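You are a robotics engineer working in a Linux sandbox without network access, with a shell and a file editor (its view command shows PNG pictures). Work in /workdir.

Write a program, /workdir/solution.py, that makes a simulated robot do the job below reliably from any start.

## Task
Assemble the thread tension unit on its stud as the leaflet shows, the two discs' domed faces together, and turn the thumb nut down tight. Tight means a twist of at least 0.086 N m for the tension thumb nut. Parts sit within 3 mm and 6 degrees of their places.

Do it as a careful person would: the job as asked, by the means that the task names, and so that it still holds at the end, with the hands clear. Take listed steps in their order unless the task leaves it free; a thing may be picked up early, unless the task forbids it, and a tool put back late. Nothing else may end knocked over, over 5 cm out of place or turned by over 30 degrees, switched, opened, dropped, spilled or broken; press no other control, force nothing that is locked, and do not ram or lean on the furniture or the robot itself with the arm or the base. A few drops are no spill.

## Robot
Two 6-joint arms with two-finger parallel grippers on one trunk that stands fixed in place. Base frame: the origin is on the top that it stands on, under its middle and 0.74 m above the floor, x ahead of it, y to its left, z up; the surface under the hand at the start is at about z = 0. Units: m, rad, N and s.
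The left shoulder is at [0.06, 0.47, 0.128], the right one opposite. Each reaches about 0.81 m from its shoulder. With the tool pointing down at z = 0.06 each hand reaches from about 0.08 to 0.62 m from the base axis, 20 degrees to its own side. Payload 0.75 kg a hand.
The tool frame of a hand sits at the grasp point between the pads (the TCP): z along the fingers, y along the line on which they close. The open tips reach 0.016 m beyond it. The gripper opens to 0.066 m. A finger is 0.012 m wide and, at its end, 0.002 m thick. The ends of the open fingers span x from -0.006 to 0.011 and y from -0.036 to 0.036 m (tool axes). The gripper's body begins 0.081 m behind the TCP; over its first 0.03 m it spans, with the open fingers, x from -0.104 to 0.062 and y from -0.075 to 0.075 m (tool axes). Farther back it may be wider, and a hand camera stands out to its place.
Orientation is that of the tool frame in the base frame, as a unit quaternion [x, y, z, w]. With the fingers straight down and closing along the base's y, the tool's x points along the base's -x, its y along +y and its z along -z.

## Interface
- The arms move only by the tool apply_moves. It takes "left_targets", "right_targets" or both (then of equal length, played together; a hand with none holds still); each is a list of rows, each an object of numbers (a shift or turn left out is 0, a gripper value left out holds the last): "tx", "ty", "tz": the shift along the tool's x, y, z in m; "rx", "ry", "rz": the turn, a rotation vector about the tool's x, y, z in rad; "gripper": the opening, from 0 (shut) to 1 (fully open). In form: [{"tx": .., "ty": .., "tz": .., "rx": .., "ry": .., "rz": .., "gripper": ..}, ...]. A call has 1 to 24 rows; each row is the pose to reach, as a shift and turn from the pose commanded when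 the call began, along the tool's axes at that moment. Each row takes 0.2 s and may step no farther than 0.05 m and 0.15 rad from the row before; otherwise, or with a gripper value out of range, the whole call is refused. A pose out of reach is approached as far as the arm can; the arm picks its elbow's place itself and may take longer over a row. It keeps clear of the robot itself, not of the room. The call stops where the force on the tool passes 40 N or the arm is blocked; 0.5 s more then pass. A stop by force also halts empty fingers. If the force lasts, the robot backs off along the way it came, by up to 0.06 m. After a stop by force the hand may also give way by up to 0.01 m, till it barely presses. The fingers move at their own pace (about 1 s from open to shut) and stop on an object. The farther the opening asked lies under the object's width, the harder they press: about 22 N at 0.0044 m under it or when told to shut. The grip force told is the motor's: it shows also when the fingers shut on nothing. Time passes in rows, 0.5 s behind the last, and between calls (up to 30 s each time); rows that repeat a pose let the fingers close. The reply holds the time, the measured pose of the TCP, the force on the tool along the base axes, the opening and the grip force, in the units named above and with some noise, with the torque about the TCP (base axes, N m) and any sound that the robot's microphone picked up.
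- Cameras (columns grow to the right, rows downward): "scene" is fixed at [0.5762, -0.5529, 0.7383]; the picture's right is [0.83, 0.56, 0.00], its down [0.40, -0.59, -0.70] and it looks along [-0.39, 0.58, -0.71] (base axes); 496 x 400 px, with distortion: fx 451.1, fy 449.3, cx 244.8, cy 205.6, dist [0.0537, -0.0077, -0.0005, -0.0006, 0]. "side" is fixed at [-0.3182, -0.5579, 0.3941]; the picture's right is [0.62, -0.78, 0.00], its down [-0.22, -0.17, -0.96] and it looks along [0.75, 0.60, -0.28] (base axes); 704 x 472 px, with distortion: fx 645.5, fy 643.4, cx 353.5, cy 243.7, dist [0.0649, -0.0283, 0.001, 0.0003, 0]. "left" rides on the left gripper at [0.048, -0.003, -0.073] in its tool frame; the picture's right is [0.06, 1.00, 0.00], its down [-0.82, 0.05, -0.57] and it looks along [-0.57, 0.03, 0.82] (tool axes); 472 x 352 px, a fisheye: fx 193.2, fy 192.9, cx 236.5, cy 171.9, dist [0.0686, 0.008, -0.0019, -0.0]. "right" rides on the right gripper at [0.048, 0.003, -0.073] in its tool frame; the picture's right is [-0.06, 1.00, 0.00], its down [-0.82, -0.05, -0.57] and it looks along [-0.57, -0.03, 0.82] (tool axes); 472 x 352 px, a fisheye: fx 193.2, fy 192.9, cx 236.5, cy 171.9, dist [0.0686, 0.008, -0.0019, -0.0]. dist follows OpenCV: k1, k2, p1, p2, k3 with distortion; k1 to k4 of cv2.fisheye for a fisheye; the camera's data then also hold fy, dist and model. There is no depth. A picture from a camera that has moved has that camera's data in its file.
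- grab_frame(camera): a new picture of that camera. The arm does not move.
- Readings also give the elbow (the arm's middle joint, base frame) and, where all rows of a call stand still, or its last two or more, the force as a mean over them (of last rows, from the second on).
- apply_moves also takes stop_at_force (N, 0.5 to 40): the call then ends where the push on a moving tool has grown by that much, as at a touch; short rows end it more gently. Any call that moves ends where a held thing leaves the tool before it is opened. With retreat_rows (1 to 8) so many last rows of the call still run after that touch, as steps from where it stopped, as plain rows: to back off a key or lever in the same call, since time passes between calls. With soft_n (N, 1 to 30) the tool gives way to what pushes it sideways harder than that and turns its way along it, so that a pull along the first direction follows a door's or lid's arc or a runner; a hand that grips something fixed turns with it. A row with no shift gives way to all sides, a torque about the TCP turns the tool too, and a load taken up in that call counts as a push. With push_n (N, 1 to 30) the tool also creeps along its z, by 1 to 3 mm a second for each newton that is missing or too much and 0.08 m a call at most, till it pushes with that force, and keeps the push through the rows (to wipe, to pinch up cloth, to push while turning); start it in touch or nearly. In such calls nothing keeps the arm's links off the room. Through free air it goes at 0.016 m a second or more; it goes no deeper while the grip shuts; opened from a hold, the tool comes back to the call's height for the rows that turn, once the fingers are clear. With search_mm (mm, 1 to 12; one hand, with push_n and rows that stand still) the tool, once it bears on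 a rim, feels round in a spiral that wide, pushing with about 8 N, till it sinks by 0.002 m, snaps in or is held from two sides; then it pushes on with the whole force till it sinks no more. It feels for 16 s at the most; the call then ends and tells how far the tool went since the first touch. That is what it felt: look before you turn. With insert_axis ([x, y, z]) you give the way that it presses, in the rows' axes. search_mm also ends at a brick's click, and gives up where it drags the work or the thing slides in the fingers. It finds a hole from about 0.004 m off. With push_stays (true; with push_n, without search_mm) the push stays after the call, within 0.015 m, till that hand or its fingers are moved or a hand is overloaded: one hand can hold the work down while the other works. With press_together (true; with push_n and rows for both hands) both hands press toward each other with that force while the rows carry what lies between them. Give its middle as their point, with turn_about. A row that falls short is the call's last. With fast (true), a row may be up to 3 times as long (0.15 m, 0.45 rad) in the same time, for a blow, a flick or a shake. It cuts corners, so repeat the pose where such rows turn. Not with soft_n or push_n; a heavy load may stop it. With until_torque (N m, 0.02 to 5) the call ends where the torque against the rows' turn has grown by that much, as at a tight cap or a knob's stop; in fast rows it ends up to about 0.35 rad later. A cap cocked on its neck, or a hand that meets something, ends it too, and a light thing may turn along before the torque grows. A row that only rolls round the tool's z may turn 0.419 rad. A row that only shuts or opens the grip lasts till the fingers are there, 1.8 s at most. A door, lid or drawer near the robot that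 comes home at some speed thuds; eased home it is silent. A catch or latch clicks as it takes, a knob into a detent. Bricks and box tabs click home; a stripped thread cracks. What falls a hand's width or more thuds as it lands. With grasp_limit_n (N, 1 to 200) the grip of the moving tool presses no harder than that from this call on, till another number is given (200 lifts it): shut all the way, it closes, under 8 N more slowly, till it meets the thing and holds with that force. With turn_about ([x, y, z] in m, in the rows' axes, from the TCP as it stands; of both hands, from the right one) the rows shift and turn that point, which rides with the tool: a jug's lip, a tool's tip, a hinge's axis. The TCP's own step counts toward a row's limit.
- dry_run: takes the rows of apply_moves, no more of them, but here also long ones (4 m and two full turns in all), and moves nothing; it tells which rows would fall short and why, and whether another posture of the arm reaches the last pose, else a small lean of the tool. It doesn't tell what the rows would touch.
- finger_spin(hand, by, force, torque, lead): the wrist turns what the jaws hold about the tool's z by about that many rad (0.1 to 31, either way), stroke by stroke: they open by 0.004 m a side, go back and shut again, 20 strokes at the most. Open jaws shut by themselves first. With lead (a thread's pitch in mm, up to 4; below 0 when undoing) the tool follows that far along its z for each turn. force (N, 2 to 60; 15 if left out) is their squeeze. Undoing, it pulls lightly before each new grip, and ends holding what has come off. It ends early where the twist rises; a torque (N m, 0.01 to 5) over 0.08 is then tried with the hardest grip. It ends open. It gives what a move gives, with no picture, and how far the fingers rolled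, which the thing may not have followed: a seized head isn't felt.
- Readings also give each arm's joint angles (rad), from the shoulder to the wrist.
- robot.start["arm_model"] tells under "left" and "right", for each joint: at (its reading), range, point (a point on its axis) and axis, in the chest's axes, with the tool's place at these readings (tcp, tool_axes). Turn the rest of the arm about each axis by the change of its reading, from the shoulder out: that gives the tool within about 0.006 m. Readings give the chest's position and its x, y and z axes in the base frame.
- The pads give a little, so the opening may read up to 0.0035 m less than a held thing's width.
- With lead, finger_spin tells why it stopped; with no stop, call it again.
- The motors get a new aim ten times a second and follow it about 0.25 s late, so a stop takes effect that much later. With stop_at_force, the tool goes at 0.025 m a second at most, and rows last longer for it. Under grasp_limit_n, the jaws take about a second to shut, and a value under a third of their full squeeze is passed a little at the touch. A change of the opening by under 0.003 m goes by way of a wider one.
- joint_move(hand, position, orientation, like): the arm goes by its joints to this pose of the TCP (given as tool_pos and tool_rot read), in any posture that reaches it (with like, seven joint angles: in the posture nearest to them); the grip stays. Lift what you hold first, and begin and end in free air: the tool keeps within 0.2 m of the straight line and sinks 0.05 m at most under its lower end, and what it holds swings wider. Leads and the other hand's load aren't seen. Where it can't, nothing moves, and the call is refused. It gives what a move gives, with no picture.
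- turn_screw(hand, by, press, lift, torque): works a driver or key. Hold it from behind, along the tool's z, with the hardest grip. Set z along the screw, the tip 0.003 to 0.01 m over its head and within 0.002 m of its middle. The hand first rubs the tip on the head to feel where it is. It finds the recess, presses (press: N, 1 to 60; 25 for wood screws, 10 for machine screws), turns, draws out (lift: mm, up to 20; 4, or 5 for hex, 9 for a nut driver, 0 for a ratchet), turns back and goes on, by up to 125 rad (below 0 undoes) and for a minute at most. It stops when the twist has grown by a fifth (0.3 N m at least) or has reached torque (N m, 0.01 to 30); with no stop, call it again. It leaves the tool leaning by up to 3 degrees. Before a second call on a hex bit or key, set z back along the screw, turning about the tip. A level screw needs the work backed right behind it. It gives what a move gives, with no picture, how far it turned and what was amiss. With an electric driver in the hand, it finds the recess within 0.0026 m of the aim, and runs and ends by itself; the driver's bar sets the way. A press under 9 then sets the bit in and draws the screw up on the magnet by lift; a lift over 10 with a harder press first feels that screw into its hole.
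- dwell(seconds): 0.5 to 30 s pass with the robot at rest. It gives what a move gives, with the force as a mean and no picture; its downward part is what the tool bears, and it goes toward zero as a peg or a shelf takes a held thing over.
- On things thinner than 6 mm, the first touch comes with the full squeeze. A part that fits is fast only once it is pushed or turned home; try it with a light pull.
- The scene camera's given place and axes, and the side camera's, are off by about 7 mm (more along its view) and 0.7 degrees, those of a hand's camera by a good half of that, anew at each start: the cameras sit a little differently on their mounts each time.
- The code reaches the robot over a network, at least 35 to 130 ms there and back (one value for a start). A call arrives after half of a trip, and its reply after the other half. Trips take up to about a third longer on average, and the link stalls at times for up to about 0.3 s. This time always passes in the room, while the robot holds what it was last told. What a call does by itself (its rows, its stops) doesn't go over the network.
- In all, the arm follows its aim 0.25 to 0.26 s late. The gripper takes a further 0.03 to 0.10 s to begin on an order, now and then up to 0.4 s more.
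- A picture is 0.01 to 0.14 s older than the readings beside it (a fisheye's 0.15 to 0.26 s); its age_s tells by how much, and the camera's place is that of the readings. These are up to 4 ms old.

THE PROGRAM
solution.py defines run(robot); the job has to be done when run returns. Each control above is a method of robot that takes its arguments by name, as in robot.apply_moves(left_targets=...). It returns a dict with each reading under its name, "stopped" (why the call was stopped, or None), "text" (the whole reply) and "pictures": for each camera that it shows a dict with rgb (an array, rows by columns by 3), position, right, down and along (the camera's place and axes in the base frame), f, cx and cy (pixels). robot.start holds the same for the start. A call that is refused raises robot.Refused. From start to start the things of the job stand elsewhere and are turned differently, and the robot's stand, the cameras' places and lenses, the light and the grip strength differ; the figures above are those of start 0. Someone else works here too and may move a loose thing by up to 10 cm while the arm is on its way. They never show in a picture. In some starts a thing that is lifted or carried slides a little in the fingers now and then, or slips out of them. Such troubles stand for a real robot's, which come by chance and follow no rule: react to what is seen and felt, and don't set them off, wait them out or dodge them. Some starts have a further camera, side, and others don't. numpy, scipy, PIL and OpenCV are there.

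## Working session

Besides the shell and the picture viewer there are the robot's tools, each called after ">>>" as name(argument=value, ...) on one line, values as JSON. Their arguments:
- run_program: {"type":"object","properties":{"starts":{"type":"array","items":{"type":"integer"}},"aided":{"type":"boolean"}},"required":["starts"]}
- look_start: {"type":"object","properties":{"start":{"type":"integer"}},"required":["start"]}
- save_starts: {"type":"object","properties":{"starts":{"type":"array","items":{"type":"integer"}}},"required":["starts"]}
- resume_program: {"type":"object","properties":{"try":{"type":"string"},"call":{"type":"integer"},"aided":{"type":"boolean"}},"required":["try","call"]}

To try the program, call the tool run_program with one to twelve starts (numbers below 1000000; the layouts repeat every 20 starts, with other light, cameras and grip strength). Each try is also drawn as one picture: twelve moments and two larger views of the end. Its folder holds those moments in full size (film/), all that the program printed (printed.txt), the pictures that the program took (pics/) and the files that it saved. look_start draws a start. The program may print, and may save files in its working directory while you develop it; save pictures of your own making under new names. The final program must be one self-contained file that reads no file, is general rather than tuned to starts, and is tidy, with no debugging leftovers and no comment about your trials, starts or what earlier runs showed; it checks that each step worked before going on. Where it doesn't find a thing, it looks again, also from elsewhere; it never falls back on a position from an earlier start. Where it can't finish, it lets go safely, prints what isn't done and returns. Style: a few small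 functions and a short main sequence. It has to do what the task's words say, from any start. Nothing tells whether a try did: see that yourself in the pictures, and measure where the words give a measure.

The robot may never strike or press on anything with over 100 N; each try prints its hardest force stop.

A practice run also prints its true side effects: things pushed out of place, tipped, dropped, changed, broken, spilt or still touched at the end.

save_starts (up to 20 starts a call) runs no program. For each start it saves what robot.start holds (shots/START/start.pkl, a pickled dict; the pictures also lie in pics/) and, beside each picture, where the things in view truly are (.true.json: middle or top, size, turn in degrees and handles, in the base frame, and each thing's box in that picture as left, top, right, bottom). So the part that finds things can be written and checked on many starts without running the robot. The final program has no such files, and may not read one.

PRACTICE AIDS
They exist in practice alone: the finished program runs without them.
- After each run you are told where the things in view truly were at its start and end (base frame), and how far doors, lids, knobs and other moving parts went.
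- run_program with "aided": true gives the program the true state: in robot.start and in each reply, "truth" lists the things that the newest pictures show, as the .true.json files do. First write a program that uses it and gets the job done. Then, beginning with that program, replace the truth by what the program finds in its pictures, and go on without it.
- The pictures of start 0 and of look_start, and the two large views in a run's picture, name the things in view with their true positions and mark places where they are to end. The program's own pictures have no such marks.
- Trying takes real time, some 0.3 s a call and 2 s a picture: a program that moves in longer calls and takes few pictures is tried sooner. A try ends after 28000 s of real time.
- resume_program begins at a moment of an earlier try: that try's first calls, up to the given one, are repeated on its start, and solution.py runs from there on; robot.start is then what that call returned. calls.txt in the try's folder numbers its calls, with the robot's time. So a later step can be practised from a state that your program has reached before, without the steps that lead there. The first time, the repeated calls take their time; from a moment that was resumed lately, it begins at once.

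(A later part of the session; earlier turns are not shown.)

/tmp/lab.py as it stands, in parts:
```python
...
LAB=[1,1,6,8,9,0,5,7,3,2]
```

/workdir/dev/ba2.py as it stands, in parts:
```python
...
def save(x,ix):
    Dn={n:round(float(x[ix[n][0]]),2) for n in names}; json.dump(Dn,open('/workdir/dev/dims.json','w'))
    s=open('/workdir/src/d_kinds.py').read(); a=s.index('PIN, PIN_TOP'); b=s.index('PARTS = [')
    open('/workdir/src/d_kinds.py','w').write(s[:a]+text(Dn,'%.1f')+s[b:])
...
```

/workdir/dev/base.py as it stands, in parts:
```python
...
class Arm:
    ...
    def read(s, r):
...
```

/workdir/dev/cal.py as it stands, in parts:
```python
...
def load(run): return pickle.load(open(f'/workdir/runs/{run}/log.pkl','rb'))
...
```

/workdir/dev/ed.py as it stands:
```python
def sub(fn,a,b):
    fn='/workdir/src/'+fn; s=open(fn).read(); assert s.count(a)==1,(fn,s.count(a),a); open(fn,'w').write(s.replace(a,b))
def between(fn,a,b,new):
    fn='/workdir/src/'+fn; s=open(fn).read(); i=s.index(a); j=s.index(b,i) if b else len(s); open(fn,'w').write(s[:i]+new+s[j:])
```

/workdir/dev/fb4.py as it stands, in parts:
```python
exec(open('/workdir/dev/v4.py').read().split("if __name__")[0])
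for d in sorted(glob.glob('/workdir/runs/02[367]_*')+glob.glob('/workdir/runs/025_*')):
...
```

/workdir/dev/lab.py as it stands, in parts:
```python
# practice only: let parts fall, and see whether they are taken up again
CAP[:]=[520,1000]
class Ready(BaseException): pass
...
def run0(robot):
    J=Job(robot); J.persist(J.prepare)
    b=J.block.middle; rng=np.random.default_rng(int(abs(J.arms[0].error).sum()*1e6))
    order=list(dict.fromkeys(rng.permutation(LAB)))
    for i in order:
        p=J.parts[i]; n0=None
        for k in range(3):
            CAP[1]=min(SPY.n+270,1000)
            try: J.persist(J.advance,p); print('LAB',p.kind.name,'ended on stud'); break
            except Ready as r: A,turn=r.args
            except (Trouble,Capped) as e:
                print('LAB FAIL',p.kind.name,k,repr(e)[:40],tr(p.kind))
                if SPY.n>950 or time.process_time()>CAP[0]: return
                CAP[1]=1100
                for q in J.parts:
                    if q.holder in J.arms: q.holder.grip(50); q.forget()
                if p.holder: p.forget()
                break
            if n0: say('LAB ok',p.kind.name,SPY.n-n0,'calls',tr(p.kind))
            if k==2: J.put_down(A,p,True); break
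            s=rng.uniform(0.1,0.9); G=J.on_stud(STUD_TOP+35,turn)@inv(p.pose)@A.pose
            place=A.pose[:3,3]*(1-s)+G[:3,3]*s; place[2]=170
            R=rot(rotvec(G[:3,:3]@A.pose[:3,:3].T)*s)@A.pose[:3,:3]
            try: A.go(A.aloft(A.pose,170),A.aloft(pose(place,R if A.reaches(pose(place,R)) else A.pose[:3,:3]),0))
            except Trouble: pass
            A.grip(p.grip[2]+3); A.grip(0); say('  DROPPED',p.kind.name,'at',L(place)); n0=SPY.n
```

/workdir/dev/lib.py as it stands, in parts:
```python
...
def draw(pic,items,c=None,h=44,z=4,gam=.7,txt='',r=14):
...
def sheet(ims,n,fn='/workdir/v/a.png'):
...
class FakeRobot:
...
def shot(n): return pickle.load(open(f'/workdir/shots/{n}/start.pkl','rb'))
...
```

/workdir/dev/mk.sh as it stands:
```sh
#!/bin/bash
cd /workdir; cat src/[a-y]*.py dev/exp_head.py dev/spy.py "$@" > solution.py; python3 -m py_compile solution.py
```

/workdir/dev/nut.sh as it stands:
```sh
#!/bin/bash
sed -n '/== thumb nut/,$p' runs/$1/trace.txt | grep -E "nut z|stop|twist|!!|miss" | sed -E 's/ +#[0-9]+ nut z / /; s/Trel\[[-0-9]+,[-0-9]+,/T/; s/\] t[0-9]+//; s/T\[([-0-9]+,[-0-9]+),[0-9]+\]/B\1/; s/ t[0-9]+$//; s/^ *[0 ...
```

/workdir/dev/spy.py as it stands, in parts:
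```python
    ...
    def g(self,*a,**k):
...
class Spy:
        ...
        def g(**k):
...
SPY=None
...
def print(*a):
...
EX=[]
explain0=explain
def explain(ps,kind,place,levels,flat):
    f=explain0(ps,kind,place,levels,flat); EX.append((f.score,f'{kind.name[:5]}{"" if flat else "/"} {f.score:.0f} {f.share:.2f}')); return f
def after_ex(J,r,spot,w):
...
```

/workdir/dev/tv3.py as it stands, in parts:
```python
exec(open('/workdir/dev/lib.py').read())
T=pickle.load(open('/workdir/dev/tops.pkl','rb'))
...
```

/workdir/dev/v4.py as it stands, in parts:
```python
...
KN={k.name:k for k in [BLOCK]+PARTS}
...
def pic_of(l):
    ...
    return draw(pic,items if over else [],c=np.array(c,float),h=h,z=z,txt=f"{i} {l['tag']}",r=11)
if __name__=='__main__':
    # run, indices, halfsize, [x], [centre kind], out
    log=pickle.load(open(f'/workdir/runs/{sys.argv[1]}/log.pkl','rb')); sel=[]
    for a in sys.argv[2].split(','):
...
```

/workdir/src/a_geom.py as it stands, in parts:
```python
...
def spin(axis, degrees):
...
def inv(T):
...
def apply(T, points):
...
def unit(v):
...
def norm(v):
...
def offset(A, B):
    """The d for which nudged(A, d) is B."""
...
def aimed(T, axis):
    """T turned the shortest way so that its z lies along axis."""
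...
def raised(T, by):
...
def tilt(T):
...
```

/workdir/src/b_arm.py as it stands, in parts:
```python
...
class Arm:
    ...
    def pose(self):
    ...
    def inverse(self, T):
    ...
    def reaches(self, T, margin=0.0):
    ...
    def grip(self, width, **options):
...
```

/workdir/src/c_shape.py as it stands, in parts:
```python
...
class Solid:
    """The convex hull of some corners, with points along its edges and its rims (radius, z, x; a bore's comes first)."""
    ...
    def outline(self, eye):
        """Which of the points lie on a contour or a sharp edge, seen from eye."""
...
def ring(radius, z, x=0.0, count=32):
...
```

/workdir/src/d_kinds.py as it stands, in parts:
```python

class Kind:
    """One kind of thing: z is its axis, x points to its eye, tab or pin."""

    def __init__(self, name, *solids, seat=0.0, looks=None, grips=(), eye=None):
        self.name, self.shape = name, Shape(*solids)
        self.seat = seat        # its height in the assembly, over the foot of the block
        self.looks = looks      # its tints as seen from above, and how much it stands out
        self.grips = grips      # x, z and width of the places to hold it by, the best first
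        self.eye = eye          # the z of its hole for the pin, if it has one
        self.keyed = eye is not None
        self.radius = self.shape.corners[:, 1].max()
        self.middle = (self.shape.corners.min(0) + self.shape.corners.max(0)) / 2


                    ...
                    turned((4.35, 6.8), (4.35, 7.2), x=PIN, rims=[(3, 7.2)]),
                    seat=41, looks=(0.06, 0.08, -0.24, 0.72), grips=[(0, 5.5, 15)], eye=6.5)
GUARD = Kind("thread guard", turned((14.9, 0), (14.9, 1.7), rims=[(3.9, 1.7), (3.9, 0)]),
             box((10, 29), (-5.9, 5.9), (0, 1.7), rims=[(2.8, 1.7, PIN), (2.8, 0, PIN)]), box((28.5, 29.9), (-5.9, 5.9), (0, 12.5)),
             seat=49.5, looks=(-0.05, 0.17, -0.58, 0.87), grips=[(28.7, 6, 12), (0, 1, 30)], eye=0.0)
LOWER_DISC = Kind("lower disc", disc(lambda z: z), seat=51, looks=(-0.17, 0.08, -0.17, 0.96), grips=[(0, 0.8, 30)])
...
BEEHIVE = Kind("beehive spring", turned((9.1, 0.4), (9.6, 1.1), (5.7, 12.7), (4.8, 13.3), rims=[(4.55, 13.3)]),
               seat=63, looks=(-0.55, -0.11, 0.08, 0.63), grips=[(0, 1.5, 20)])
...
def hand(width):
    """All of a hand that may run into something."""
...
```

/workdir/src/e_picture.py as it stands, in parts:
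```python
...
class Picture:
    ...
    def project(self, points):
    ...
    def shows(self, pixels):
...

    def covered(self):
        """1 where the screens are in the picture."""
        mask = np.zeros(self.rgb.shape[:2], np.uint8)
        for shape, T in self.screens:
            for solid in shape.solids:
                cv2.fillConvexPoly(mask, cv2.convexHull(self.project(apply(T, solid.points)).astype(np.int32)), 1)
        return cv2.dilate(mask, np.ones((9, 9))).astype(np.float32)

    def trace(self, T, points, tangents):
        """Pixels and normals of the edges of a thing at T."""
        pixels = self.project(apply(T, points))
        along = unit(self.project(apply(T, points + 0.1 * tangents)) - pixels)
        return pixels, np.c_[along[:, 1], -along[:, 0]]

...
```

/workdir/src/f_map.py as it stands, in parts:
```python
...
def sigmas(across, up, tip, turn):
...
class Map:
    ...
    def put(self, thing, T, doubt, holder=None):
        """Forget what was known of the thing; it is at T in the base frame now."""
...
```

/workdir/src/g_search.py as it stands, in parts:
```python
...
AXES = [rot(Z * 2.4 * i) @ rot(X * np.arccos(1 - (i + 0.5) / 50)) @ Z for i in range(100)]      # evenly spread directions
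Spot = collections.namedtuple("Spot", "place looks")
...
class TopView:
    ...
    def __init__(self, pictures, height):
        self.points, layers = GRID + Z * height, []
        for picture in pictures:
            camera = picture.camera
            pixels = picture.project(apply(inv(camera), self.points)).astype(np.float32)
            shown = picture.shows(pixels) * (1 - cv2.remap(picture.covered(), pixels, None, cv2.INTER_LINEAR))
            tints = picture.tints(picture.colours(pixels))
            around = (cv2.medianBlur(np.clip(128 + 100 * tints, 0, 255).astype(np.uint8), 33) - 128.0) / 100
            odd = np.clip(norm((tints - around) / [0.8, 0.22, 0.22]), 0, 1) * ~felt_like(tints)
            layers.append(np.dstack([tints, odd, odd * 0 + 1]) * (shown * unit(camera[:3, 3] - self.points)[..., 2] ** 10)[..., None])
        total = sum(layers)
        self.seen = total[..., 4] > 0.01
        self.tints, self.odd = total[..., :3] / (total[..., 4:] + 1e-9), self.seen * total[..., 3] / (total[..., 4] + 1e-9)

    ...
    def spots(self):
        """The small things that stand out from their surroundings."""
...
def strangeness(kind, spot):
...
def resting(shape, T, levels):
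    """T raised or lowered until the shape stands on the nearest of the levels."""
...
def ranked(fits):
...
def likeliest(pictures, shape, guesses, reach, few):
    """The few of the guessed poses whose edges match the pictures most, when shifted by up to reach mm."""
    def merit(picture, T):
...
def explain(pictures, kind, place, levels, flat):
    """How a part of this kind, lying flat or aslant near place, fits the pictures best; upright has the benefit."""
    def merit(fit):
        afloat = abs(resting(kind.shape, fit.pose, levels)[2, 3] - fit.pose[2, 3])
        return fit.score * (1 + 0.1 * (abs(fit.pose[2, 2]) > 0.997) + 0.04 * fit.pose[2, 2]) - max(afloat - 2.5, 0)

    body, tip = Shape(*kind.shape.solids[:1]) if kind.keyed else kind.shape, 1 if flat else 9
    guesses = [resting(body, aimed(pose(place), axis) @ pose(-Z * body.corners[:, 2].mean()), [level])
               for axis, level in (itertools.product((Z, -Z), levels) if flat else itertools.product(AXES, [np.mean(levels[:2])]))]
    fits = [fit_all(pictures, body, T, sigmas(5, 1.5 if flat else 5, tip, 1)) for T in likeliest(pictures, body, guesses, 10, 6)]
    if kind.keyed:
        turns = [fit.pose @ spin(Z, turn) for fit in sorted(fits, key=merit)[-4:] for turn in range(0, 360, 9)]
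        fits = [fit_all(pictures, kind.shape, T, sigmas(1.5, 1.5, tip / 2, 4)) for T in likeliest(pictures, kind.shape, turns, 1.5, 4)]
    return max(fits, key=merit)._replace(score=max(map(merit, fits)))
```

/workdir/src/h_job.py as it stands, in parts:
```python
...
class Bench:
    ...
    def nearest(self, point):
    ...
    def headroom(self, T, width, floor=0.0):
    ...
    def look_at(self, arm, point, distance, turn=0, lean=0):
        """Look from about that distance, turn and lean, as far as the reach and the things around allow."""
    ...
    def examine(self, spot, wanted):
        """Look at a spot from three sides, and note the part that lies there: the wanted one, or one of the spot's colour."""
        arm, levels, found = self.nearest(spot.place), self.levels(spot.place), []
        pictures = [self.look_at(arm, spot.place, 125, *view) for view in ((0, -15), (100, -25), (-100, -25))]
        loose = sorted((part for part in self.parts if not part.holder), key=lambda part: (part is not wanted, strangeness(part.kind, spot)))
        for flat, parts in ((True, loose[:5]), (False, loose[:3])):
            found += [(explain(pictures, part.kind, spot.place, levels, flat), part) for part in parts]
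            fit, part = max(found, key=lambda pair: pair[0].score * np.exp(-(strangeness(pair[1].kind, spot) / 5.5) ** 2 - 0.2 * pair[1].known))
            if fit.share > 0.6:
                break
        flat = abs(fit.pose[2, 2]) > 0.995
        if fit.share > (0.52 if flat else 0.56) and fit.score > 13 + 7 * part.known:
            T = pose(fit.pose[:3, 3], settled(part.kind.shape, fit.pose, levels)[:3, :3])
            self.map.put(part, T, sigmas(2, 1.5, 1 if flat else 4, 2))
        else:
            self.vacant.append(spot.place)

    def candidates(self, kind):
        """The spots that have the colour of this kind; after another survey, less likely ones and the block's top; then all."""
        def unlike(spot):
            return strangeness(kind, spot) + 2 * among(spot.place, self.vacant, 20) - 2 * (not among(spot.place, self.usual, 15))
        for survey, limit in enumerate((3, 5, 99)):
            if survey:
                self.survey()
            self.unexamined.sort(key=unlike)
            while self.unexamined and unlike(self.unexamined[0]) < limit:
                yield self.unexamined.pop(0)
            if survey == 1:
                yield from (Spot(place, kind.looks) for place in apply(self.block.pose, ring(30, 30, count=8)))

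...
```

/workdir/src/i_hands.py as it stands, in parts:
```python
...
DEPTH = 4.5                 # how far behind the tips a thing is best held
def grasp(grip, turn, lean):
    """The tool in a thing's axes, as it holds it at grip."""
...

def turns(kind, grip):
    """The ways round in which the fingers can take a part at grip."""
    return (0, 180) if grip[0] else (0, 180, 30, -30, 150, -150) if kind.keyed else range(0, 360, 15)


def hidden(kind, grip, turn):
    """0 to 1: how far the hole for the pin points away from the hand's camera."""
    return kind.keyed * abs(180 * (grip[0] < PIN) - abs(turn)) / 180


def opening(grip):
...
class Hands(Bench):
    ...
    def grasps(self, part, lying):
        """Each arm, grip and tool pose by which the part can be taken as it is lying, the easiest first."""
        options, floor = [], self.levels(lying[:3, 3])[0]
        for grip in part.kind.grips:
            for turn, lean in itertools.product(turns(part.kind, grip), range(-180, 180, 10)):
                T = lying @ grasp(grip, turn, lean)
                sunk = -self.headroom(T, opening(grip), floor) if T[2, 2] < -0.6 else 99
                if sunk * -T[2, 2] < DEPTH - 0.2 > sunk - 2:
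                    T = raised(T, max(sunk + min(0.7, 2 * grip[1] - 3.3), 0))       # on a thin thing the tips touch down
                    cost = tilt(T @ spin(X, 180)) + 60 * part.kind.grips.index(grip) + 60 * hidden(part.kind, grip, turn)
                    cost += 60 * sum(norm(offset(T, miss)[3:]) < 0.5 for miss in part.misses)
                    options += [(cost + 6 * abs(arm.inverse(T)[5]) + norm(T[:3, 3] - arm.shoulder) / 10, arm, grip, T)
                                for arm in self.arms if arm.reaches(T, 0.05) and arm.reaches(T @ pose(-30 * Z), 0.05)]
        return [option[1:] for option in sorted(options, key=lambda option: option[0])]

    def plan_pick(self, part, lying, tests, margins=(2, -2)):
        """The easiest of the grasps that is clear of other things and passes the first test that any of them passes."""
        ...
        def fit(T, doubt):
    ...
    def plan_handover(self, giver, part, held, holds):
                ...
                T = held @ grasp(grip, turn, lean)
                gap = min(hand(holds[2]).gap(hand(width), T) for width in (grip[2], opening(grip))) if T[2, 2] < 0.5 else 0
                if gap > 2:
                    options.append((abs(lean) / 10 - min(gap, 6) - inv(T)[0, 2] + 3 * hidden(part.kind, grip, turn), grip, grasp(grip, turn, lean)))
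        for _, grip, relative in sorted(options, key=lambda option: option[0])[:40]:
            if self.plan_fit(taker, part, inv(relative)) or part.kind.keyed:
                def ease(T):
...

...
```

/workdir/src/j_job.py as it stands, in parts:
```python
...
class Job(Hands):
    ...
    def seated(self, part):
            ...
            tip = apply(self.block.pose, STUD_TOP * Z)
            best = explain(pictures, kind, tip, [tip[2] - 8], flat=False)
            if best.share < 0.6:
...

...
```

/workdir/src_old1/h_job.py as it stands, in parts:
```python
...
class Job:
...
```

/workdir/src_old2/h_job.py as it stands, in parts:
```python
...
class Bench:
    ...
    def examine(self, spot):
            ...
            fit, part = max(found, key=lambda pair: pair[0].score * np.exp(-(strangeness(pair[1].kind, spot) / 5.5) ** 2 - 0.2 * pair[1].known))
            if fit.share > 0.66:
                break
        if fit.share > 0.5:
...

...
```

```bash
cd /workdir; cp -r src src_old5; cat > /tmp/e5.py <<'EOF'
exec(open('/workdir/dev/ed.py').read())
import re
s=open('/workdir/src/i_hands.py').read()
for a,b in (('grip[0]','grip.x'),('grip[1]','grip.z'),('grip[2]','grip.width'),('holds[2]','holds.width')): s=s.replace(a,b)
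s=s.replace('turns(part.kind, grip)','grip.turns')
open('/workdir/src/i_hands.py','w').write(s)
between('i_hands.py','def turns(','def hidden(','')
s=open('/workdir/src/d_kinds.py').read()
s=s.replace('grips=[(0, 5.5, 15)]','grips=[Grip(0, 5.5, 15, ALONG), Grip(0, 0.5, 15, (90, -90))]')
s=s.replace('grips=[(28.7, 6, 12), (0, 1, 30)]','grips=[Grip(28.7, 6, 12, (0, 180)), Grip(0, 1, 30, ALONG)]')
s=re.sub(r'grips=\[\((0, [\d.]+, \d+)\)\]',r'grips=[Grip(\1)]',s)
s=s.replace('''# x, z and width of the places to hold it by, the best first''','''# the best first''')
s=s.replace('''class Kind:''','''# A place to hold a thing by, and the ways round in which the fingers can take it there.
Grip = collections.namedtuple("Grip", "x z width turns", defaults=[range(0, 360, 15)])
ALONG = (0, 180, 30, -30, 150, -150)


class Kind:''')
open('/workdir/src/d_kinds.py','w').write(s)
sub('i_hands.py','if gap > 2:','if gap > 1.4:')
sub('h_job.py','''            if fit.share > 0.6:
                break''','''            if fit.share > 0.66:
                break''')
sub('h_job.py','''                yield from (Spot(place, kind.looks) for place in apply(self.block.pose, ring(30, 30, count=8)))''',
'''                top = [(x, y, 30) for x in (-12, 12, -35, 35) for y in (-26, 26, 0) if y or abs(x) > 20]
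                yield from (Spot(place, kind.looks) for place in apply(self.block.pose, top))''')
EOF
python3 /tmp/e5.py; cat > /tmp/t.py <<'EOF'
exec(open('/workdir/dev/lib.py').read())
J=Job(FakeRobot(shot(9)))
J.board=Solid([(x,y,z) for x in (185,515) for y in (-390,370) for z in (-99,99)],500)
J.map.put(J.block,pose((355,20,12))@spin(Z,-136),sigmas(1,1,1,1))
for i in (1,2):
  p=J.parts[i]; print(p.kind.name)
  for flip in ((spin(X,180),spin(X,90),spin(Y,-90),spin(Y,70)) if i==1 else (spin(X,180)@spin(Y,15),spin(X,90))):
    o=[]
    for c,yw in (((256,170),154),((295,112),8),((300,-100),90),((220,-200),-70),((420,200),-120)):
        T=resting(p.kind.shape,pose((*c,12))@spin(Z,yw)@flip,[12]); J.map.put(p,T,sigmas(1,1,1,1)); t=time.time(); r=None
        for n,test in enumerate([J.can_fit,J.can_set_upright,J.plan_handover]):
            r=J.plan_pick(p,T,[test])
            if r: break
        o.append((r and (n,r[0].name[0],p.kind.grips.index(r[1]),round(180-tilt(r[2]))),round(time.time()-t)))
    print('  ',round(tilt(flip)),o)
EOF
python3 /tmp/t.py
```

```text
check spring
   180 [((2, 'l', 0, 180), 1), ((2, 'l', 0, 180), 2), ((2, 'r', 0, 180), 2), ((2, 'r', 0, 180), 1), ((2, 'l', 0, 180), 1)]
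   90 [((1, 'l', 1, 70), 0), ((1, 'r', 1, 70), 0), ((1, 'r', 1, 70), 0), ((1, 'r', 1, 70), 0), ((1, 'l', 1, 70), 0)]
   90 [((0, 'l', 0, 40), 0), ((0, 'l', 0, 40), 0), ((1, 'r', 0, 70), 0), ((1, 'r', 0, 70), 0), ((1, 'l', 0, 70), 0)]
   70 [((0, 'l', 0, 40), 0), ((0, 'l', 0, 40), 0), ((0, 'l', 0, 40), 0), ((1, 'r', 0, 70), 0), ((0, 'l', 0, 40), 0)]
thread guard
   165 [((2, 'l', 0, 170), 1), ((2, 'l', 0, 170), 2), ((2, 'r', 0, 170), 2), ((2, 'r', 0, 170), 1), ((2, 'l', 0, 170), 2)]
   90 [(None, 0), (None, 0), (None, 0), (None, 0), (None, 0)]
```

```bash
cd /workdir; cat > /tmp/e6.py <<'EOF'
exec(open('/workdir/dev/ed.py').read())
sub('d_kinds.py','''# A place to hold a thing by, and the ways round in which the fingers can take it there.
Grip = collections.namedtuple("Grip", "x z width turns", defaults=[range(0, 360, 15)])''','''# A place to hold a thing by, the ways round in which the fingers can take it there, and how far they must lean from its top.
Grip = collections.namedtuple("Grip", "x z width turns lean", defaults=[range(0, 360, 15), 0])''')
sub('d_kinds.py','(90, -90))','(90, -90), 70)')
sub('i_hands.py','def hidden(','''def ways(kind, leans):
    """The grips of a kind with their turns, and those of the leans that they allow."""
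    return [(grip, turn, lean) for grip in kind.grips for turn in grip.turns for lean in leans if abs(lean) >= grip.lean]


def hidden(''')
between('i_hands.py','''        for grip in part.kind.grips:
            for turn, lean in itertools.product(grip.turns, range(-180''','''        return [option[1:]''','''        for grip, turn, lean in ways(part.kind, range(-180, 180, 10)):
            T = lying @ grasp(grip, turn, lean)
            sunk = -self.headroom(T, opening(grip), floor) if T[2, 2] < -0.6 else 99
            if sunk * -T[2, 2] < DEPTH - 0.2 > sunk - 2:
                T = raised(T, max(sunk + np.clip(2 * grip.z - 3.3, -1.7, 0.7), 0))      # on a thin thing the tips touch down
                cost = tilt(T @ spin(X, 180)) + 60 * part.kind.grips.index(grip) + 60 * hidden(part.kind, grip, turn)
                cost += 60 * sum(norm(offset(T, miss)[3:]) < 0.5 for miss in part.misses)
                options += [(cost + 6 * abs(arm.inverse(T)[5]) + norm(T[:3, 3] - arm.shoulder) / 10, arm, grip, T)
                            for arm in self.arms if arm.reaches(T, 0.05) and arm.reaches(T @ pose(-30 * Z), 0.05)]
''')
between('i_hands.py','''        for grip in part.kind.grips:
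            for turn, lean in itertools.product(grip.turns, (0, 15''','''        for _, grip, relative in sorted''','''        for grip, turn, lean in ways(part.kind, (0, 15, -15, 30, -30)):
            relative = grasp(grip, turn, lean)
            T = held @ relative
            gap = min(hand(holds.width).gap(hand(width), T) for width in (grip.width, opening(grip))) if T[2, 2] < 0.5 else 0
            if gap > 1.4:
                options.append((abs(lean) / 10 - min(gap, 6) - inv(T)[0, 2] + 3 * hidden(part.kind, grip, turn), grip, relative))
''')
EOF
python3 /tmp/e6.py; python3 /tmp/t.py
```

```text
check spring
   180 [((2, 'l', 1, 180), 11), ((2, 'l', 1, 170), 15), ((2, 'r', 1, 180), 11), ((2, 'r', 1, 180), 17), ((2, 'l', 1, 180), 12)]
   90 [((1, 'l', 1, 70), 0), ((1, 'r', 1, 70), 0), ((1, 'r', 1, 70), 0), ((1, 'r', 1, 70), 0), ((1, 'l', 1, 70), 0)]
   90 [((0, 'l', 0, 40), 0), ((0, 'l', 0, 40), 0), ((1, 'r', 0, 70), 0), ((1, 'r', 0, 70), 0), ((1, 'l', 0, 70), 0)]
   70 [((0, 'l', 0, 40), 0), ((0, 'l', 0, 40), 0), ((0, 'l', 0, 40), 0), ((1, 'r', 0, 70), 0), ((0, 'l', 0, 40), 0)]
thread guard
   165 [((2, 'l', 0, 170), 1), ((2, 'l', 0, 170), 2), ((2, 'r', 0, 170), 2), ((2, 'r', 0, 170), 1), ((2, 'l', 0, 170), 1)]
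   90 [(None, 0), (None, 0), (None, 0), (None, 0), (None, 0)]
```

```bash
cd /workdir; python3 - <<'EOF'
exec(open('/workdir/dev/ed.py').read())
sub('i_hands.py','np.clip(2 * grip.z - 3.3, -1.7, 0.7), 0))      #','min(0.7, 2 * grip.z - 3.3), 0))       #')
EOF
cat > dev/ex1.py <<'EOF'
exec(open('/workdir/dev/v4.py').read().split("if __name__")[0])
import re
name=sys.argv[1]; ims=[]
for d in sorted(sum((glob.glob('/workdir/runs/'+a+'*') for a in sys.argv[2:]),[])):
    try: T=open(d+'/trace.txt').read()
    except: continue
    hits=re.findall(r'#(\d+) exam \[(-?\d+),(-?\d+)\] '+name+r'.*? T\[(.*?)\] y-?\d+ t(\d+)',T)
    if not hits: continue
    log=pickle.load(open(d+'/log.pkl','rb'))
    for i,x,y,c,t in hits:
        i=int(i); P=[pic_of(l) for l in log[i-2:i+1]]; z=int(c.split(',')[2]); lv=[39,43] if z>38 else [0.] if z<12 else [12,21]
        F=[explain(P,KN[name],np.array([float(x),float(y),15]),lv,fl) for fl in (True,False)]
        print(d[14:].replace('start',''),i,'true',t,*[f'| {f.score:.0f} {f.share:.2f} t{tilt(f.pose):.0f}' for f in F],flush=True)
        if 20<int(t)<160: ims+=[draw(p,[(KN[name].shape,inv(p.camera)@F[1].pose)],h=25,z=4,r=10) for p in P]
if ims: sheet(ims,6)
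EOF
time python3 dev/ex1.py "beehive spring" 029 028 025_start4 026_start20[2589]
```

```text
025_4 110 true 0 | 26 0.70 t1 | 26 0.72 t10
025_4 134 true 111 | 4 0.46 t180 | 17 0.66 t115
026_202 234 true 0 | 27 0.72 t1 | 28 0.72 t2
026_205 112 true 180 | 24 0.73 t180 | 23 0.69 t38
026_208 206 true 0 | 20 0.63 t1 | 23 0.67 t3
026_209 111 true 0 | 23 0.68 t1 | 19 0.64 t5
028_225 114 true 180 | 24 0.72 t179 | 21 0.70 t174
028_226 123 true 0 | 25 0.68 t1 | 25 0.68 t2
028_230 129 true 0 | 20 0.63 t0 | 20 0.63 t3
028_231 135 true 0 | 26 0.69 t1 | 30 0.74 t3
028_235 113 true 0 | 23 0.67 t1 | 27 0.71 t4
028_235 133 true 0 | 20 0.63 t0 | 22 0.65 t4
028_237 147 true 0 | 24 0.69 t1 | 27 0.72 t3
029_304 27 true 0 | 26 0.70 t1 | 29 0.73 t4
029_304 49 true 0 | 23 0.67 t1 | 20 0.65 t4
029_304 89 true 111 | 0 0.40 t180 | 15 0.62 t105
029_307 140 true 0 | 29 0.74 t1 | 35 0.80 t3
029_307 168 true 111 | 15 0.61 t180 | 17 0.65 t113
029_307 188 true 110 | 18 0.61 t0 | 19 0.65 t33
real	1m44.916s
user	1m41.532s
sys	0m2.804s
```

View /workdir/v/a.png

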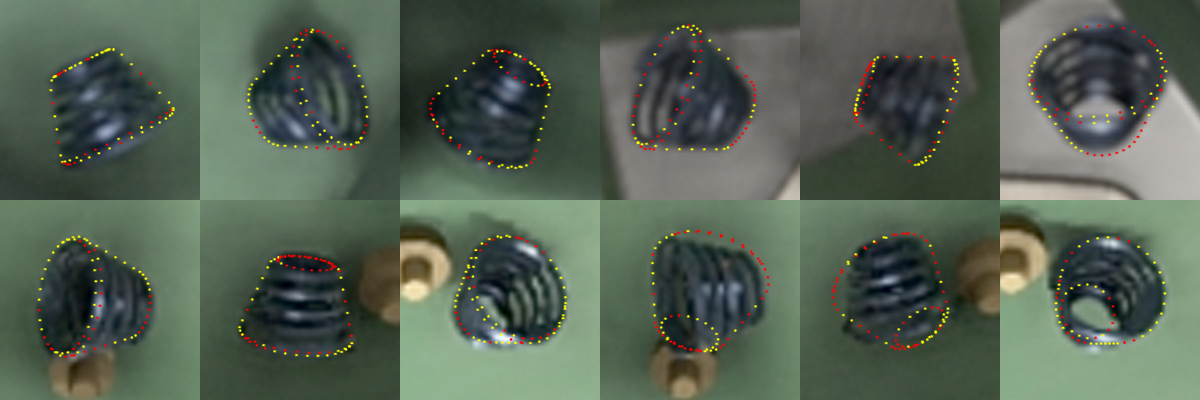

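```bash
cd /workdir; cat > dev/ex2.py <<'EOF'
exec(open('/workdir/dev/v4.py').read().split("if __name__")[0])
import re
def stands(shape, T):
    corners = apply(T, shape.corners)
    feet = corners[corners[:, 2] < corners[:, 2].min() + 1.5, :2].astype(np.float32)
    return cv2.pointPolygonTest(cv2.convexHull(feet), corners.mean(0)[:2], True) > -1
def stand_out(self, shape, T):
    mask = np.zeros(self.rgb.shape[:2], np.uint8)
    for solid in shape.solids:
        cv2.fillConvexPoly(mask, cv2.convexHull((16*self.project(apply(T, solid.points))).astype(np.int32)), 1, shift=4)
    k=np.ones((5,5)); inner=(mask-cv2.erode(mask,k))>0; outer=(cv2.dilate(mask,k)-mask)>0
    t=np.sqrt(self.rgb+10); a,b=t[inner],t[outer]
    d=norm(a.mean(0)-b.mean(0))**2/4
    return d/(d+(a.var(0).sum()+b.var(0).sum())/2)
fa=fit_all; ALL=[]
def fit_all(P,s,T,d):
    f=fa(P,s,T,d); ALL.append(f); return f
for run,i,x,y,lv in (('029_start307',188,256,-230,[12,21]),('029_start307',168,256,-232,[12,21]),('026_start205',112,0,0,[0.]),('029_start304',89,395,-2,[39,43]),('025_start4',110,0,0,[12,21])):
    log=pickle.load(open(f'/workdir/runs/{run}/log.pkl','rb')); P=[pic_of(l) for l in log[i-2:i+1]]
    if not x: x,y=log[i]['things']['beehive spring'][0][:2,3]
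    ALL.clear()
    for fl in (True,False): explain(P,BEEHIVE,np.array([x,y,15.]),lv,fl)
    print(run,i,*[f'| {f.score:.0f} t{tilt(f.pose):.0f}{"S" if stands(BEEHIVE.shape,f.pose) else ""} {np.mean([stand_out(p,BEEHIVE.shape,inv(p.camera)@f.pose) for p in P]):.2f}' for f in ranked(ALL)[::-1][:8]])
EOF
python3 dev/ex2.py
```

```text
029_start307 188 | 18 t33 0.13 | 18 t112S 0.23 | 17 t111S 0.26 | 16 t0S 0.06 | 13 t160S 0.14 | 11 t23 0.16 | 10 t19 0.14 | 9 t180S 0.14
029_start307 168 | 17 t113S 0.23 | 15 t180S 0.15 | 14 t165S 0.13 | 13 t180S 0.15 | 12 t27 0.11 | 10 t42 0.11 | 9 t86 0.06 | 9 t79 0.09
026_start205 112 | 23 t180S 0.34 | 22 t38 0.27 | 22 t175S 0.33 | 21 t38 0.24 | 19 t35 0.19 | 14 t47S 0.22 | 13 t47S 0.28 | 6 t0S 0.14
029_start304 89 | 15 t105S 0.25 | 11 t68 0.16 | 6 t166S 0.11 | 0 t180S 0.11 | 0 t180S 0.15 | -0 t69 0.01 | -0 t1S 0.09 | -2 t0S 0.07
025_start4 110 | 23 t5S 0.24 | 23 t1S 0.31 | 22 t0S 0.31 | 22 t6S 0.30 | 18 t20 0.29 | 16 t67 0.16 | 16 t140S 0.13 | 15 t77 0.10
```

```bash
cd /workdir; cat > /tmp/e7.py <<'EOF'
exec(open('/workdir/dev/ed.py').read())
between('e_picture.py','    def covered(self):','    def trace(','''    def silhouette(self, *things):
        """1 where the shapes, each at its pose, are in the picture."""
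        mask = np.zeros(self.rgb.shape[:2], np.uint8)
        for shape, T in things:
            for solid in shape.solids:
                cv2.fillConvexPoly(mask, cv2.convexHull(self.project(apply(T, solid.points)).round().astype(np.int32)), 1)
        return mask

    def salience(self, shape, T):
        """0 to 1: how much the colours differ between the two sides of the shape's outline."""
        mask, brush = self.silhouette((shape, T)), np.ones((5, 5))
        inner, outer = (np.sqrt(self.rgb[band > 0] + 10) for band in (mask - cv2.erode(mask, brush), cv2.dilate(mask, brush) - mask))
        if not len(inner) * len(outer):
            return 0.0
        step = norm(inner.mean(0) - outer.mean(0)) ** 2
        return step / (step + 2 * (inner.var(0) + outer.var(0)).sum() + 1e-9)

''')
sub('g_search.py','''            shown = picture.shows(pixels) * (1 - cv2.remap(picture.covered(), pixels, None, cv2.INTER_LINEAR))
''','''            covered = cv2.dilate(picture.silhouette(*picture.screens), np.ones((9, 9))).astype(np.float32)
            shown = picture.shows(pixels) * (1 - cv2.remap(covered, pixels, None, cv2.INTER_LINEAR))
''')
sub('g_search.py','''"""How a part of this kind, lying flat or aslant near place, fits the pictures best; upright has the benefit."""''',
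'''"""Fits of a part of this kind that lies flat, or aslant, near place; the best comes last, and upright has the benefit."""''')
sub('g_search.py','''    return max(fits, key=merit)._replace(score=max(map(merit, fits)))
''','''    return ranked(fit._replace(score=merit(fit)) for fit in fits)


def clearest(pictures, shape, fits):
    """A pose that is free to tilt may also fit edges within the thing; its outline tells the true one."""
    def salience(fit):
        return np.mean([picture.salience(shape, inv(picture.camera) @ fit.pose) for picture in pictures])
    return max(fits, key=lambda fit: fit.score * np.sqrt(0.15 + salience(fit)))
''')
between('h_job.py','''        arm, levels, found = self.nearest(spot.place)''','''        flat = abs(''','''        def likelihood(part):
            return fits[part].score * np.exp(-(strangeness(part.kind, spot) / 5.5) ** 2 - 0.2 * part.known)

        arm, levels = self.nearest(spot.place), self.levels(spot.place)
        pictures = [self.look_at(arm, spot.place, 125, *view) for view in ((0, -15), (100, -25), (-100, -25))]
        loose = sorted((part for part in self.parts if not part.holder), key=lambda part: (part is not wanted, strangeness(part.kind, spot)))
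        fits = {part: explain(pictures, part.kind, spot.place, levels, flat=True)[-1] for part in loose[:5]}
        if fits[max(fits, key=likelihood)].share < 0.66:
            for part in loose[:3]:
                aslant = explain(pictures, part.kind, spot.place, levels, flat=False)
                fits[part] = clearest(pictures, part.kind.shape, [fits[part]] + aslant)
        part = max(fits, key=likelihood)
        fit = fits[part]
''')
sub('j_job.py','flat=False)','flat=False)[-1]')
s=open('/workdir/dev/spy.py').read()
s=s.replace("f=explain0(ps,kind,place,levels,flat); EX","F=explain0(ps,kind,place,levels,flat); f=F[-1]; EX").replace("{f.share:.2f}')); return f","{f.share:.2f}')); return F")
open('/workdir/dev/spy.py','w').write(s)
EOF
python3 /tmp/e7.py; cat > dev/ex3.py <<'EOF'
exec(open('/workdir/dev/v4.py').read().split("if __name__")[0])
import re
for d in sorted(sum((glob.glob('/workdir/runs/'+a+'*') for a in sys.argv[1:]),[])):
    try: T=open(d+'/trace.txt').read()
    except: continue
    hits=re.findall(r'#(\d+) exam \[(-?\d+),(-?\d+)\] (\w+ \w+) .*? T\[(.*?)\] y-?\d+ t(\d+) \| \S+ +\S* *-?\d+ (0\.\d+)',T)
    log=pickle.load(open(d+'/log.pkl','rb'))
    for i,x,y,name,c,t,sh in hits:
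        if float(sh)>0.67 and int(t)%180==0: continue
        i=int(i); P=[pic_of(l) for l in log[i-2:i+1]]; z=int(c.split(',')[2]); lv=[39,43] if z>38 else [0.] if z<12 else [12,21]
        F=[explain(P,KN[name],np.array([float(x),float(y),15]),lv,fl) for fl in (True,False)]
        f=clearest(P,KN[name].shape,F[0][-1:]+F[1])
        print(d[14:].replace('start',''),i,name[:7],'true',t,*[f'| {f.score:.0f} {f.share:.2f} t{tilt(f.pose):.0f}' for f in (F[0][-1],f)],flush=True)
EOF
time python3 dev/ex3.py 028 029_start30[047] 026_start20[589]
```

```text
026_205 41 check s true 0 | 29 0.63 t1 | 29 0.63 t1
026_208 146 lower d true 1 | -22 0.21 t0 | -17 0.27 t44
026_208 206 beehive true 0 | 20 0.63 t1 | 23 0.67 t3
026_208 283 thumb n true 180 | 57 0.76 t180 | 57 0.76 t180
026_209 39 check s true 0 | 32 0.66 t1 | 32 0.66 t1
026_209 111 beehive true 0 | 23 0.68 t1 | 23 0.68 t1
028_225 43 check s true 0 | 32 0.64 t1 | 36 0.67 t3
028_226 29 spring  true 134 | -1 0.39 t180 | 36 0.72 t135
028_226 46 check s true 0 | 29 0.63 t0 | 29 0.63 t2
028_226 123 beehive true 0 | 25 0.68 t1 | 25 0.68 t2
028_230 129 beehive true 0 | 20 0.63 t0 | 20 0.63 t0
028_230 182 thumb n true 29 | -2 0.39 t0 | 21 0.57 t22
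028_231 39 check s true 0 | 33 0.65 t1 | 35 0.67 t3
028_235 29 spring  true 0 | 42 0.66 t1 | 43 0.66 t0
028_235 41 check s true 0 | 27 0.62 t1 | 27 0.62 t1
028_235 113 beehive true 0 | 23 0.67 t1 | 27 0.71 t4
028_235 133 beehive true 0 | 20 0.63 t0 | 22 0.65 t4
028_237 39 check s true 0 | 32 0.63 t0 | 40 0.69 t4
028_237 99 thread  true 46 | -2 0.39 t0 | 50 0.76 t47
029_300 55 check s true 0 | 29 0.63 t1 | 34 0.67 t2
029_300 88 numbere true 9 | 4 0.42 t0 | 71 0.88 t10
029_304 49 beehive true 0 | 23 0.67 t1 | 23 0.67 t1
029_304 86 check s true 0 | 34 0.66 t2 | 34 0.66 t2
029_304 89 beehive true 111 | 0 0.40 t180 | 15 0.62 t105
029_304 143 spring  true 8 | 35 0.61 t2 | 54 0.78 t7
029_307 92 check s true 0 | 28 0.62 t1 | 32 0.65 t4
029_307 119 thread  true 9 | 36 0.63 t0 | 52 0.79 t170
029_307 168 beehive true 111 | 15 0.61 t180 | 17 0.65 t113
029_307 188 beehive true 110 | 18 0.61 t0 | 17 0.65 t111
real	3m34.589s
user	3m32.395s
sys	0m1.971s
```

```bash
cd /workdir; python3 - <<'EOF'
exec(open('/workdir/dev/ed.py').read())
sub('h_job.py','''        if fits[max(fits, key=likelihood)].share < 0.66:
''','''        fit = fits[max(fits, key=likelihood)]
        if fit.share < 0.6 or fit.score < 22:
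''')
EOF
cat > /tmp/t.py <<'EOF'
exec(open('/workdir/dev/v4.py').read().split("if __name__")[0])
log=pickle.load(open('/workdir/runs/029_start307/log.pkl','rb')); i=119; P=[pic_of(l) for l in log[i-2:i+1]]
for pl in ([216,-35,15.],[216,-35,42.]):
  F=explain(P,GUARD,np.array(pl),[39,43],False)
  print(*[f'| {f.score:.0f} {f.share:.2f} t{tilt(f.pose):.0f} {np.mean([p.salience(GUARD.shape,inv(p.camera)@f.pose) for p in P]):.2f}' for f in F])
sheet([draw(p,[(GUARD.shape,inv(p.camera)@f.pose)],h=45,z=3,r=10) for f in (F[-1],clearest(P,GUARD.shape,F)) for p in P],6)
EOF
python3 /tmp/t.py
```

```text
| 16 0.53 t165 0.05 | 20 0.54 t164 0.05 | 36 0.68 t170 0.07 | 52 0.79 t170 0.08
| 16 0.53 t165 0.05 | 20 0.54 t164 0.05 | 36 0.68 t170 0.07 | 52 0.79 t170 0.08
```

View /workdir/v/a.png

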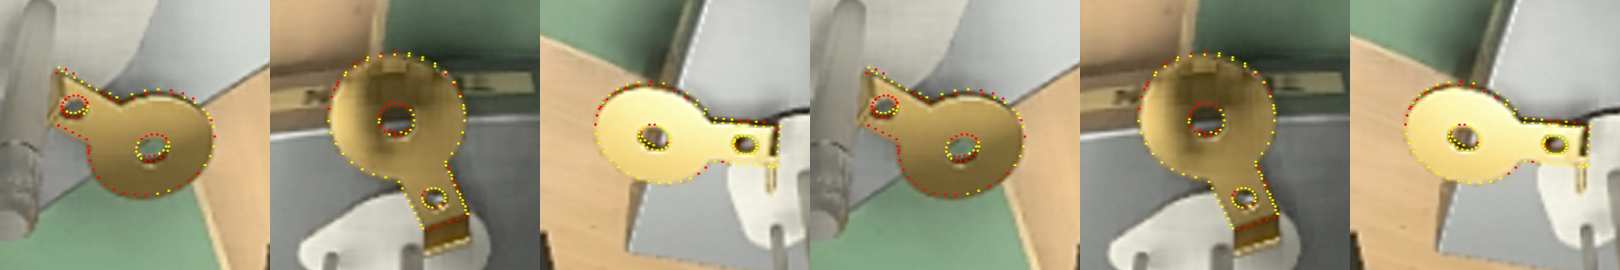

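```bash
cd /workdir; cat > /tmp/e8.py <<'EOF'
exec(open('/workdir/dev/ed.py').read())
between('g_search.py','''    guesses = [resting(body''','''    return ranked(fit._replace''','''    middle = pose(Z * body.corners[:, 2].mean())
    guesses = [resting(body, aimed(pose(place), axis) @ inv(middle), [level])
               for axis, level in (itertools.product((Z, -Z), levels) if flat else itertools.product(AXES, [np.mean(levels[:2])]))]
    fits = [fit_all(pictures, body, T, sigmas(5, 1.5 if flat else 5, tip, 1)) for T in likeliest(pictures, body, guesses, 10, 6)]
    if kind.keyed:
        turns = [fit.pose @ middle @ spin(X, flip) @ spin(Z, turn) @ inv(middle)
                 for fit in sorted(fits, key=merit)[-3:] for flip in (0, 180) for turn in range(0, 360, 9)]
        fits = [fit_all(pictures, kind.shape, T, sigmas(1.5, 1.5, tip / 2, 4)) for T in likeliest(pictures, kind.shape, turns, 1.5, 6)]
''')
EOF
python3 /tmp/e8.py; python3 /tmp/t.py; cat > dev/ex4.py <<'EOF'
exec(open('/workdir/dev/v4.py').read().split("if __name__")[0])
import re
for d in sorted(sum((glob.glob('/workdir/runs/'+a+'*') for a in sys.argv[1:]),[])):
    try: T=open(d+'/trace.txt').read()
    except: continue
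    hits=re.findall(r'#(\d+) exam \[(-?\d+),(-?\d+)\] (check spring|thread guard) .*? T\[(.*?)\] y(-?\d+) t(\d+) \| \S+ +\S* *-?\d+ (0\.\d+)',T)[:3]
    log=pickle.load(open(d+'/log.pkl','rb')); o=[]
    for i,x,y,name,c,yw,t,sh in hits:
        i=int(i); P=[pic_of(l) for l in log[i-2:i+1]]; z=int(c.split(',')[2]); lv=[39,43] if z>38 else [0.] if z<12 else [12,21]
        F=explain(P,KN[name],np.array([float(x),float(y),15]),lv,int(t)%180<3); f=F[-1]; g=[g.score for g in F if g.pose[2,2]*f.pose[2,2]<0]
        o.append(f'{name[:2]} t{t}>{tilt(f.pose):.0f} dy{(np.degrees(np.arctan2(f.pose[1,0],f.pose[0,0]))-int(yw)+180)%360-180:.0f} {f.score:.0f}/{max(g,default=0):.0f};')
    print(d[14:].replace('start',''),*o,flush=True)
EOF
time python3 dev/ex4.py 028 029 026_start2[01][589]
```

```text
| 20 0.54 t164 0.05 | 36 0.68 t170 0.07 | 40 0.65 t10 0.08 | 52 0.79 t170 0.08 | 65 0.79 t10 0.06 | 68 0.81 t10 0.06
| 20 0.54 t164 0.05 | 36 0.68 t170 0.07 | 40 0.65 t10 0.08 | 52 0.79 t170 0.08 | 65 0.79 t10 0.06 | 68 0.81 t10 0.06
026_205 ch t0>1 dy0 29/7; th t0>1 dy-0 78/50;
026_208 ch t0>0 dy-0 34/12; th t0>1 dy-1 87/60; th t0>0 dy-1 86/58;
026_209 ch t0>1 dy0 32/22; th t0>1 dy-0 90/64;
026_218 ch t0>2 dy-1 37/15; th t0>1 dy-0 80/48;
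026_219 ch t0>1 dy-1 34/10; th t0>1 dy-1 83/54;
028_225 ch t0>1 dy1 32/14; th t0>1 dy0 81/54;
028_226 ch t0>0 dy0 30/10; th t0>1 dy-0 63/0;
028_230 ch t0>1 dy0 34/10; th t0>0 dy-0 82/48;
028_231 ch t0>1 dy-0 33/8; ch t0>1 dy-0 45/21; th t0>0 dy-1 84/57;
028_235 ch t0>1 dy0 27/4; th t0>0 dy-1 53/30;
028_237 ch t0>0 dy-0 32/0; th t46>47 dy1 50/27;
029_300 ch t0>1 dy-1 33/15; th t0>1 dy0 74/50;
029_302 th t0>0 dy-1 78/48; ch t0>1 dy-0 33/8;
029_304 ch t0>2 dy1 34/17;
029_307 th t0>0 dy-1 70/44; th t0>0 dy-1 75/48; ch t0>1 dy-1 29/5;
029_309 ch t0>0 dy-1 26/8; ch t180>179 dy-0 26/17; ch t180>179 dy0 26/0;
029_312 ch t0>1 dy0 29/0; ch t5>6 dy-0 38/0; ch t180>179 dy1 32/17;
real	4m17.986s
user	3m56.209s
sys	0m2.785s
```

```bash
cd /workdir; python3 - <<'EOF'
s=open('dev/lab.py').read()
s=s.replace("for k in range(3):","for k in range(ND+1):").replace("if k==2:","if k==ND:")
s=s.replace("place[2]=170\n","place[2]=170\n            if norm((place-b)[:2])<110: place[:2]=b[:2]+unit(np.array([330,200*A.side])-b[:2])*130+rng.uniform(-25,25,2)\n")
s=s.replace("CAP[:]=[520,1000]","CAP[:]=[380,650]").replace("min(SPY.n+270,1000)","min(SPY.n+230,650)").replace("SPY.n>950","SPY.n>600").replace("CAP[1]=1100","CAP[1]=700")
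open('dev/lab.py','w').write(s)
EOF
(cat dev/lab.py; echo "LAB=[1];ND=6") > /tmp/lab.py; dev/mk.sh /tmp/lab.py; cat > dev/lt.sh <<'EOF'
#!/bin/bash
for d in /workdir/runs/$1*; do echo "=== ${d##*/}"; grep -v "miss \|^ *[0-9]* ==\|slipped\|thud\|held thing left" $d/trace.txt | sed -E 's/ +/ /g; s/survey: ([0-9]+) spots.* cpu/SV \1 cpu/; s/\[[-0-9.,]+\] (sw)/\1/; s/Trying again: //; s/LAB ok .* ([0-9]+) calls.*/OK \1/' | grep -v "${2:-zzzz}" | cut -c1-125 | head -${3:-60}; done
EOF
chmod +x dev/lt.sh
```

```text
(no output)
```

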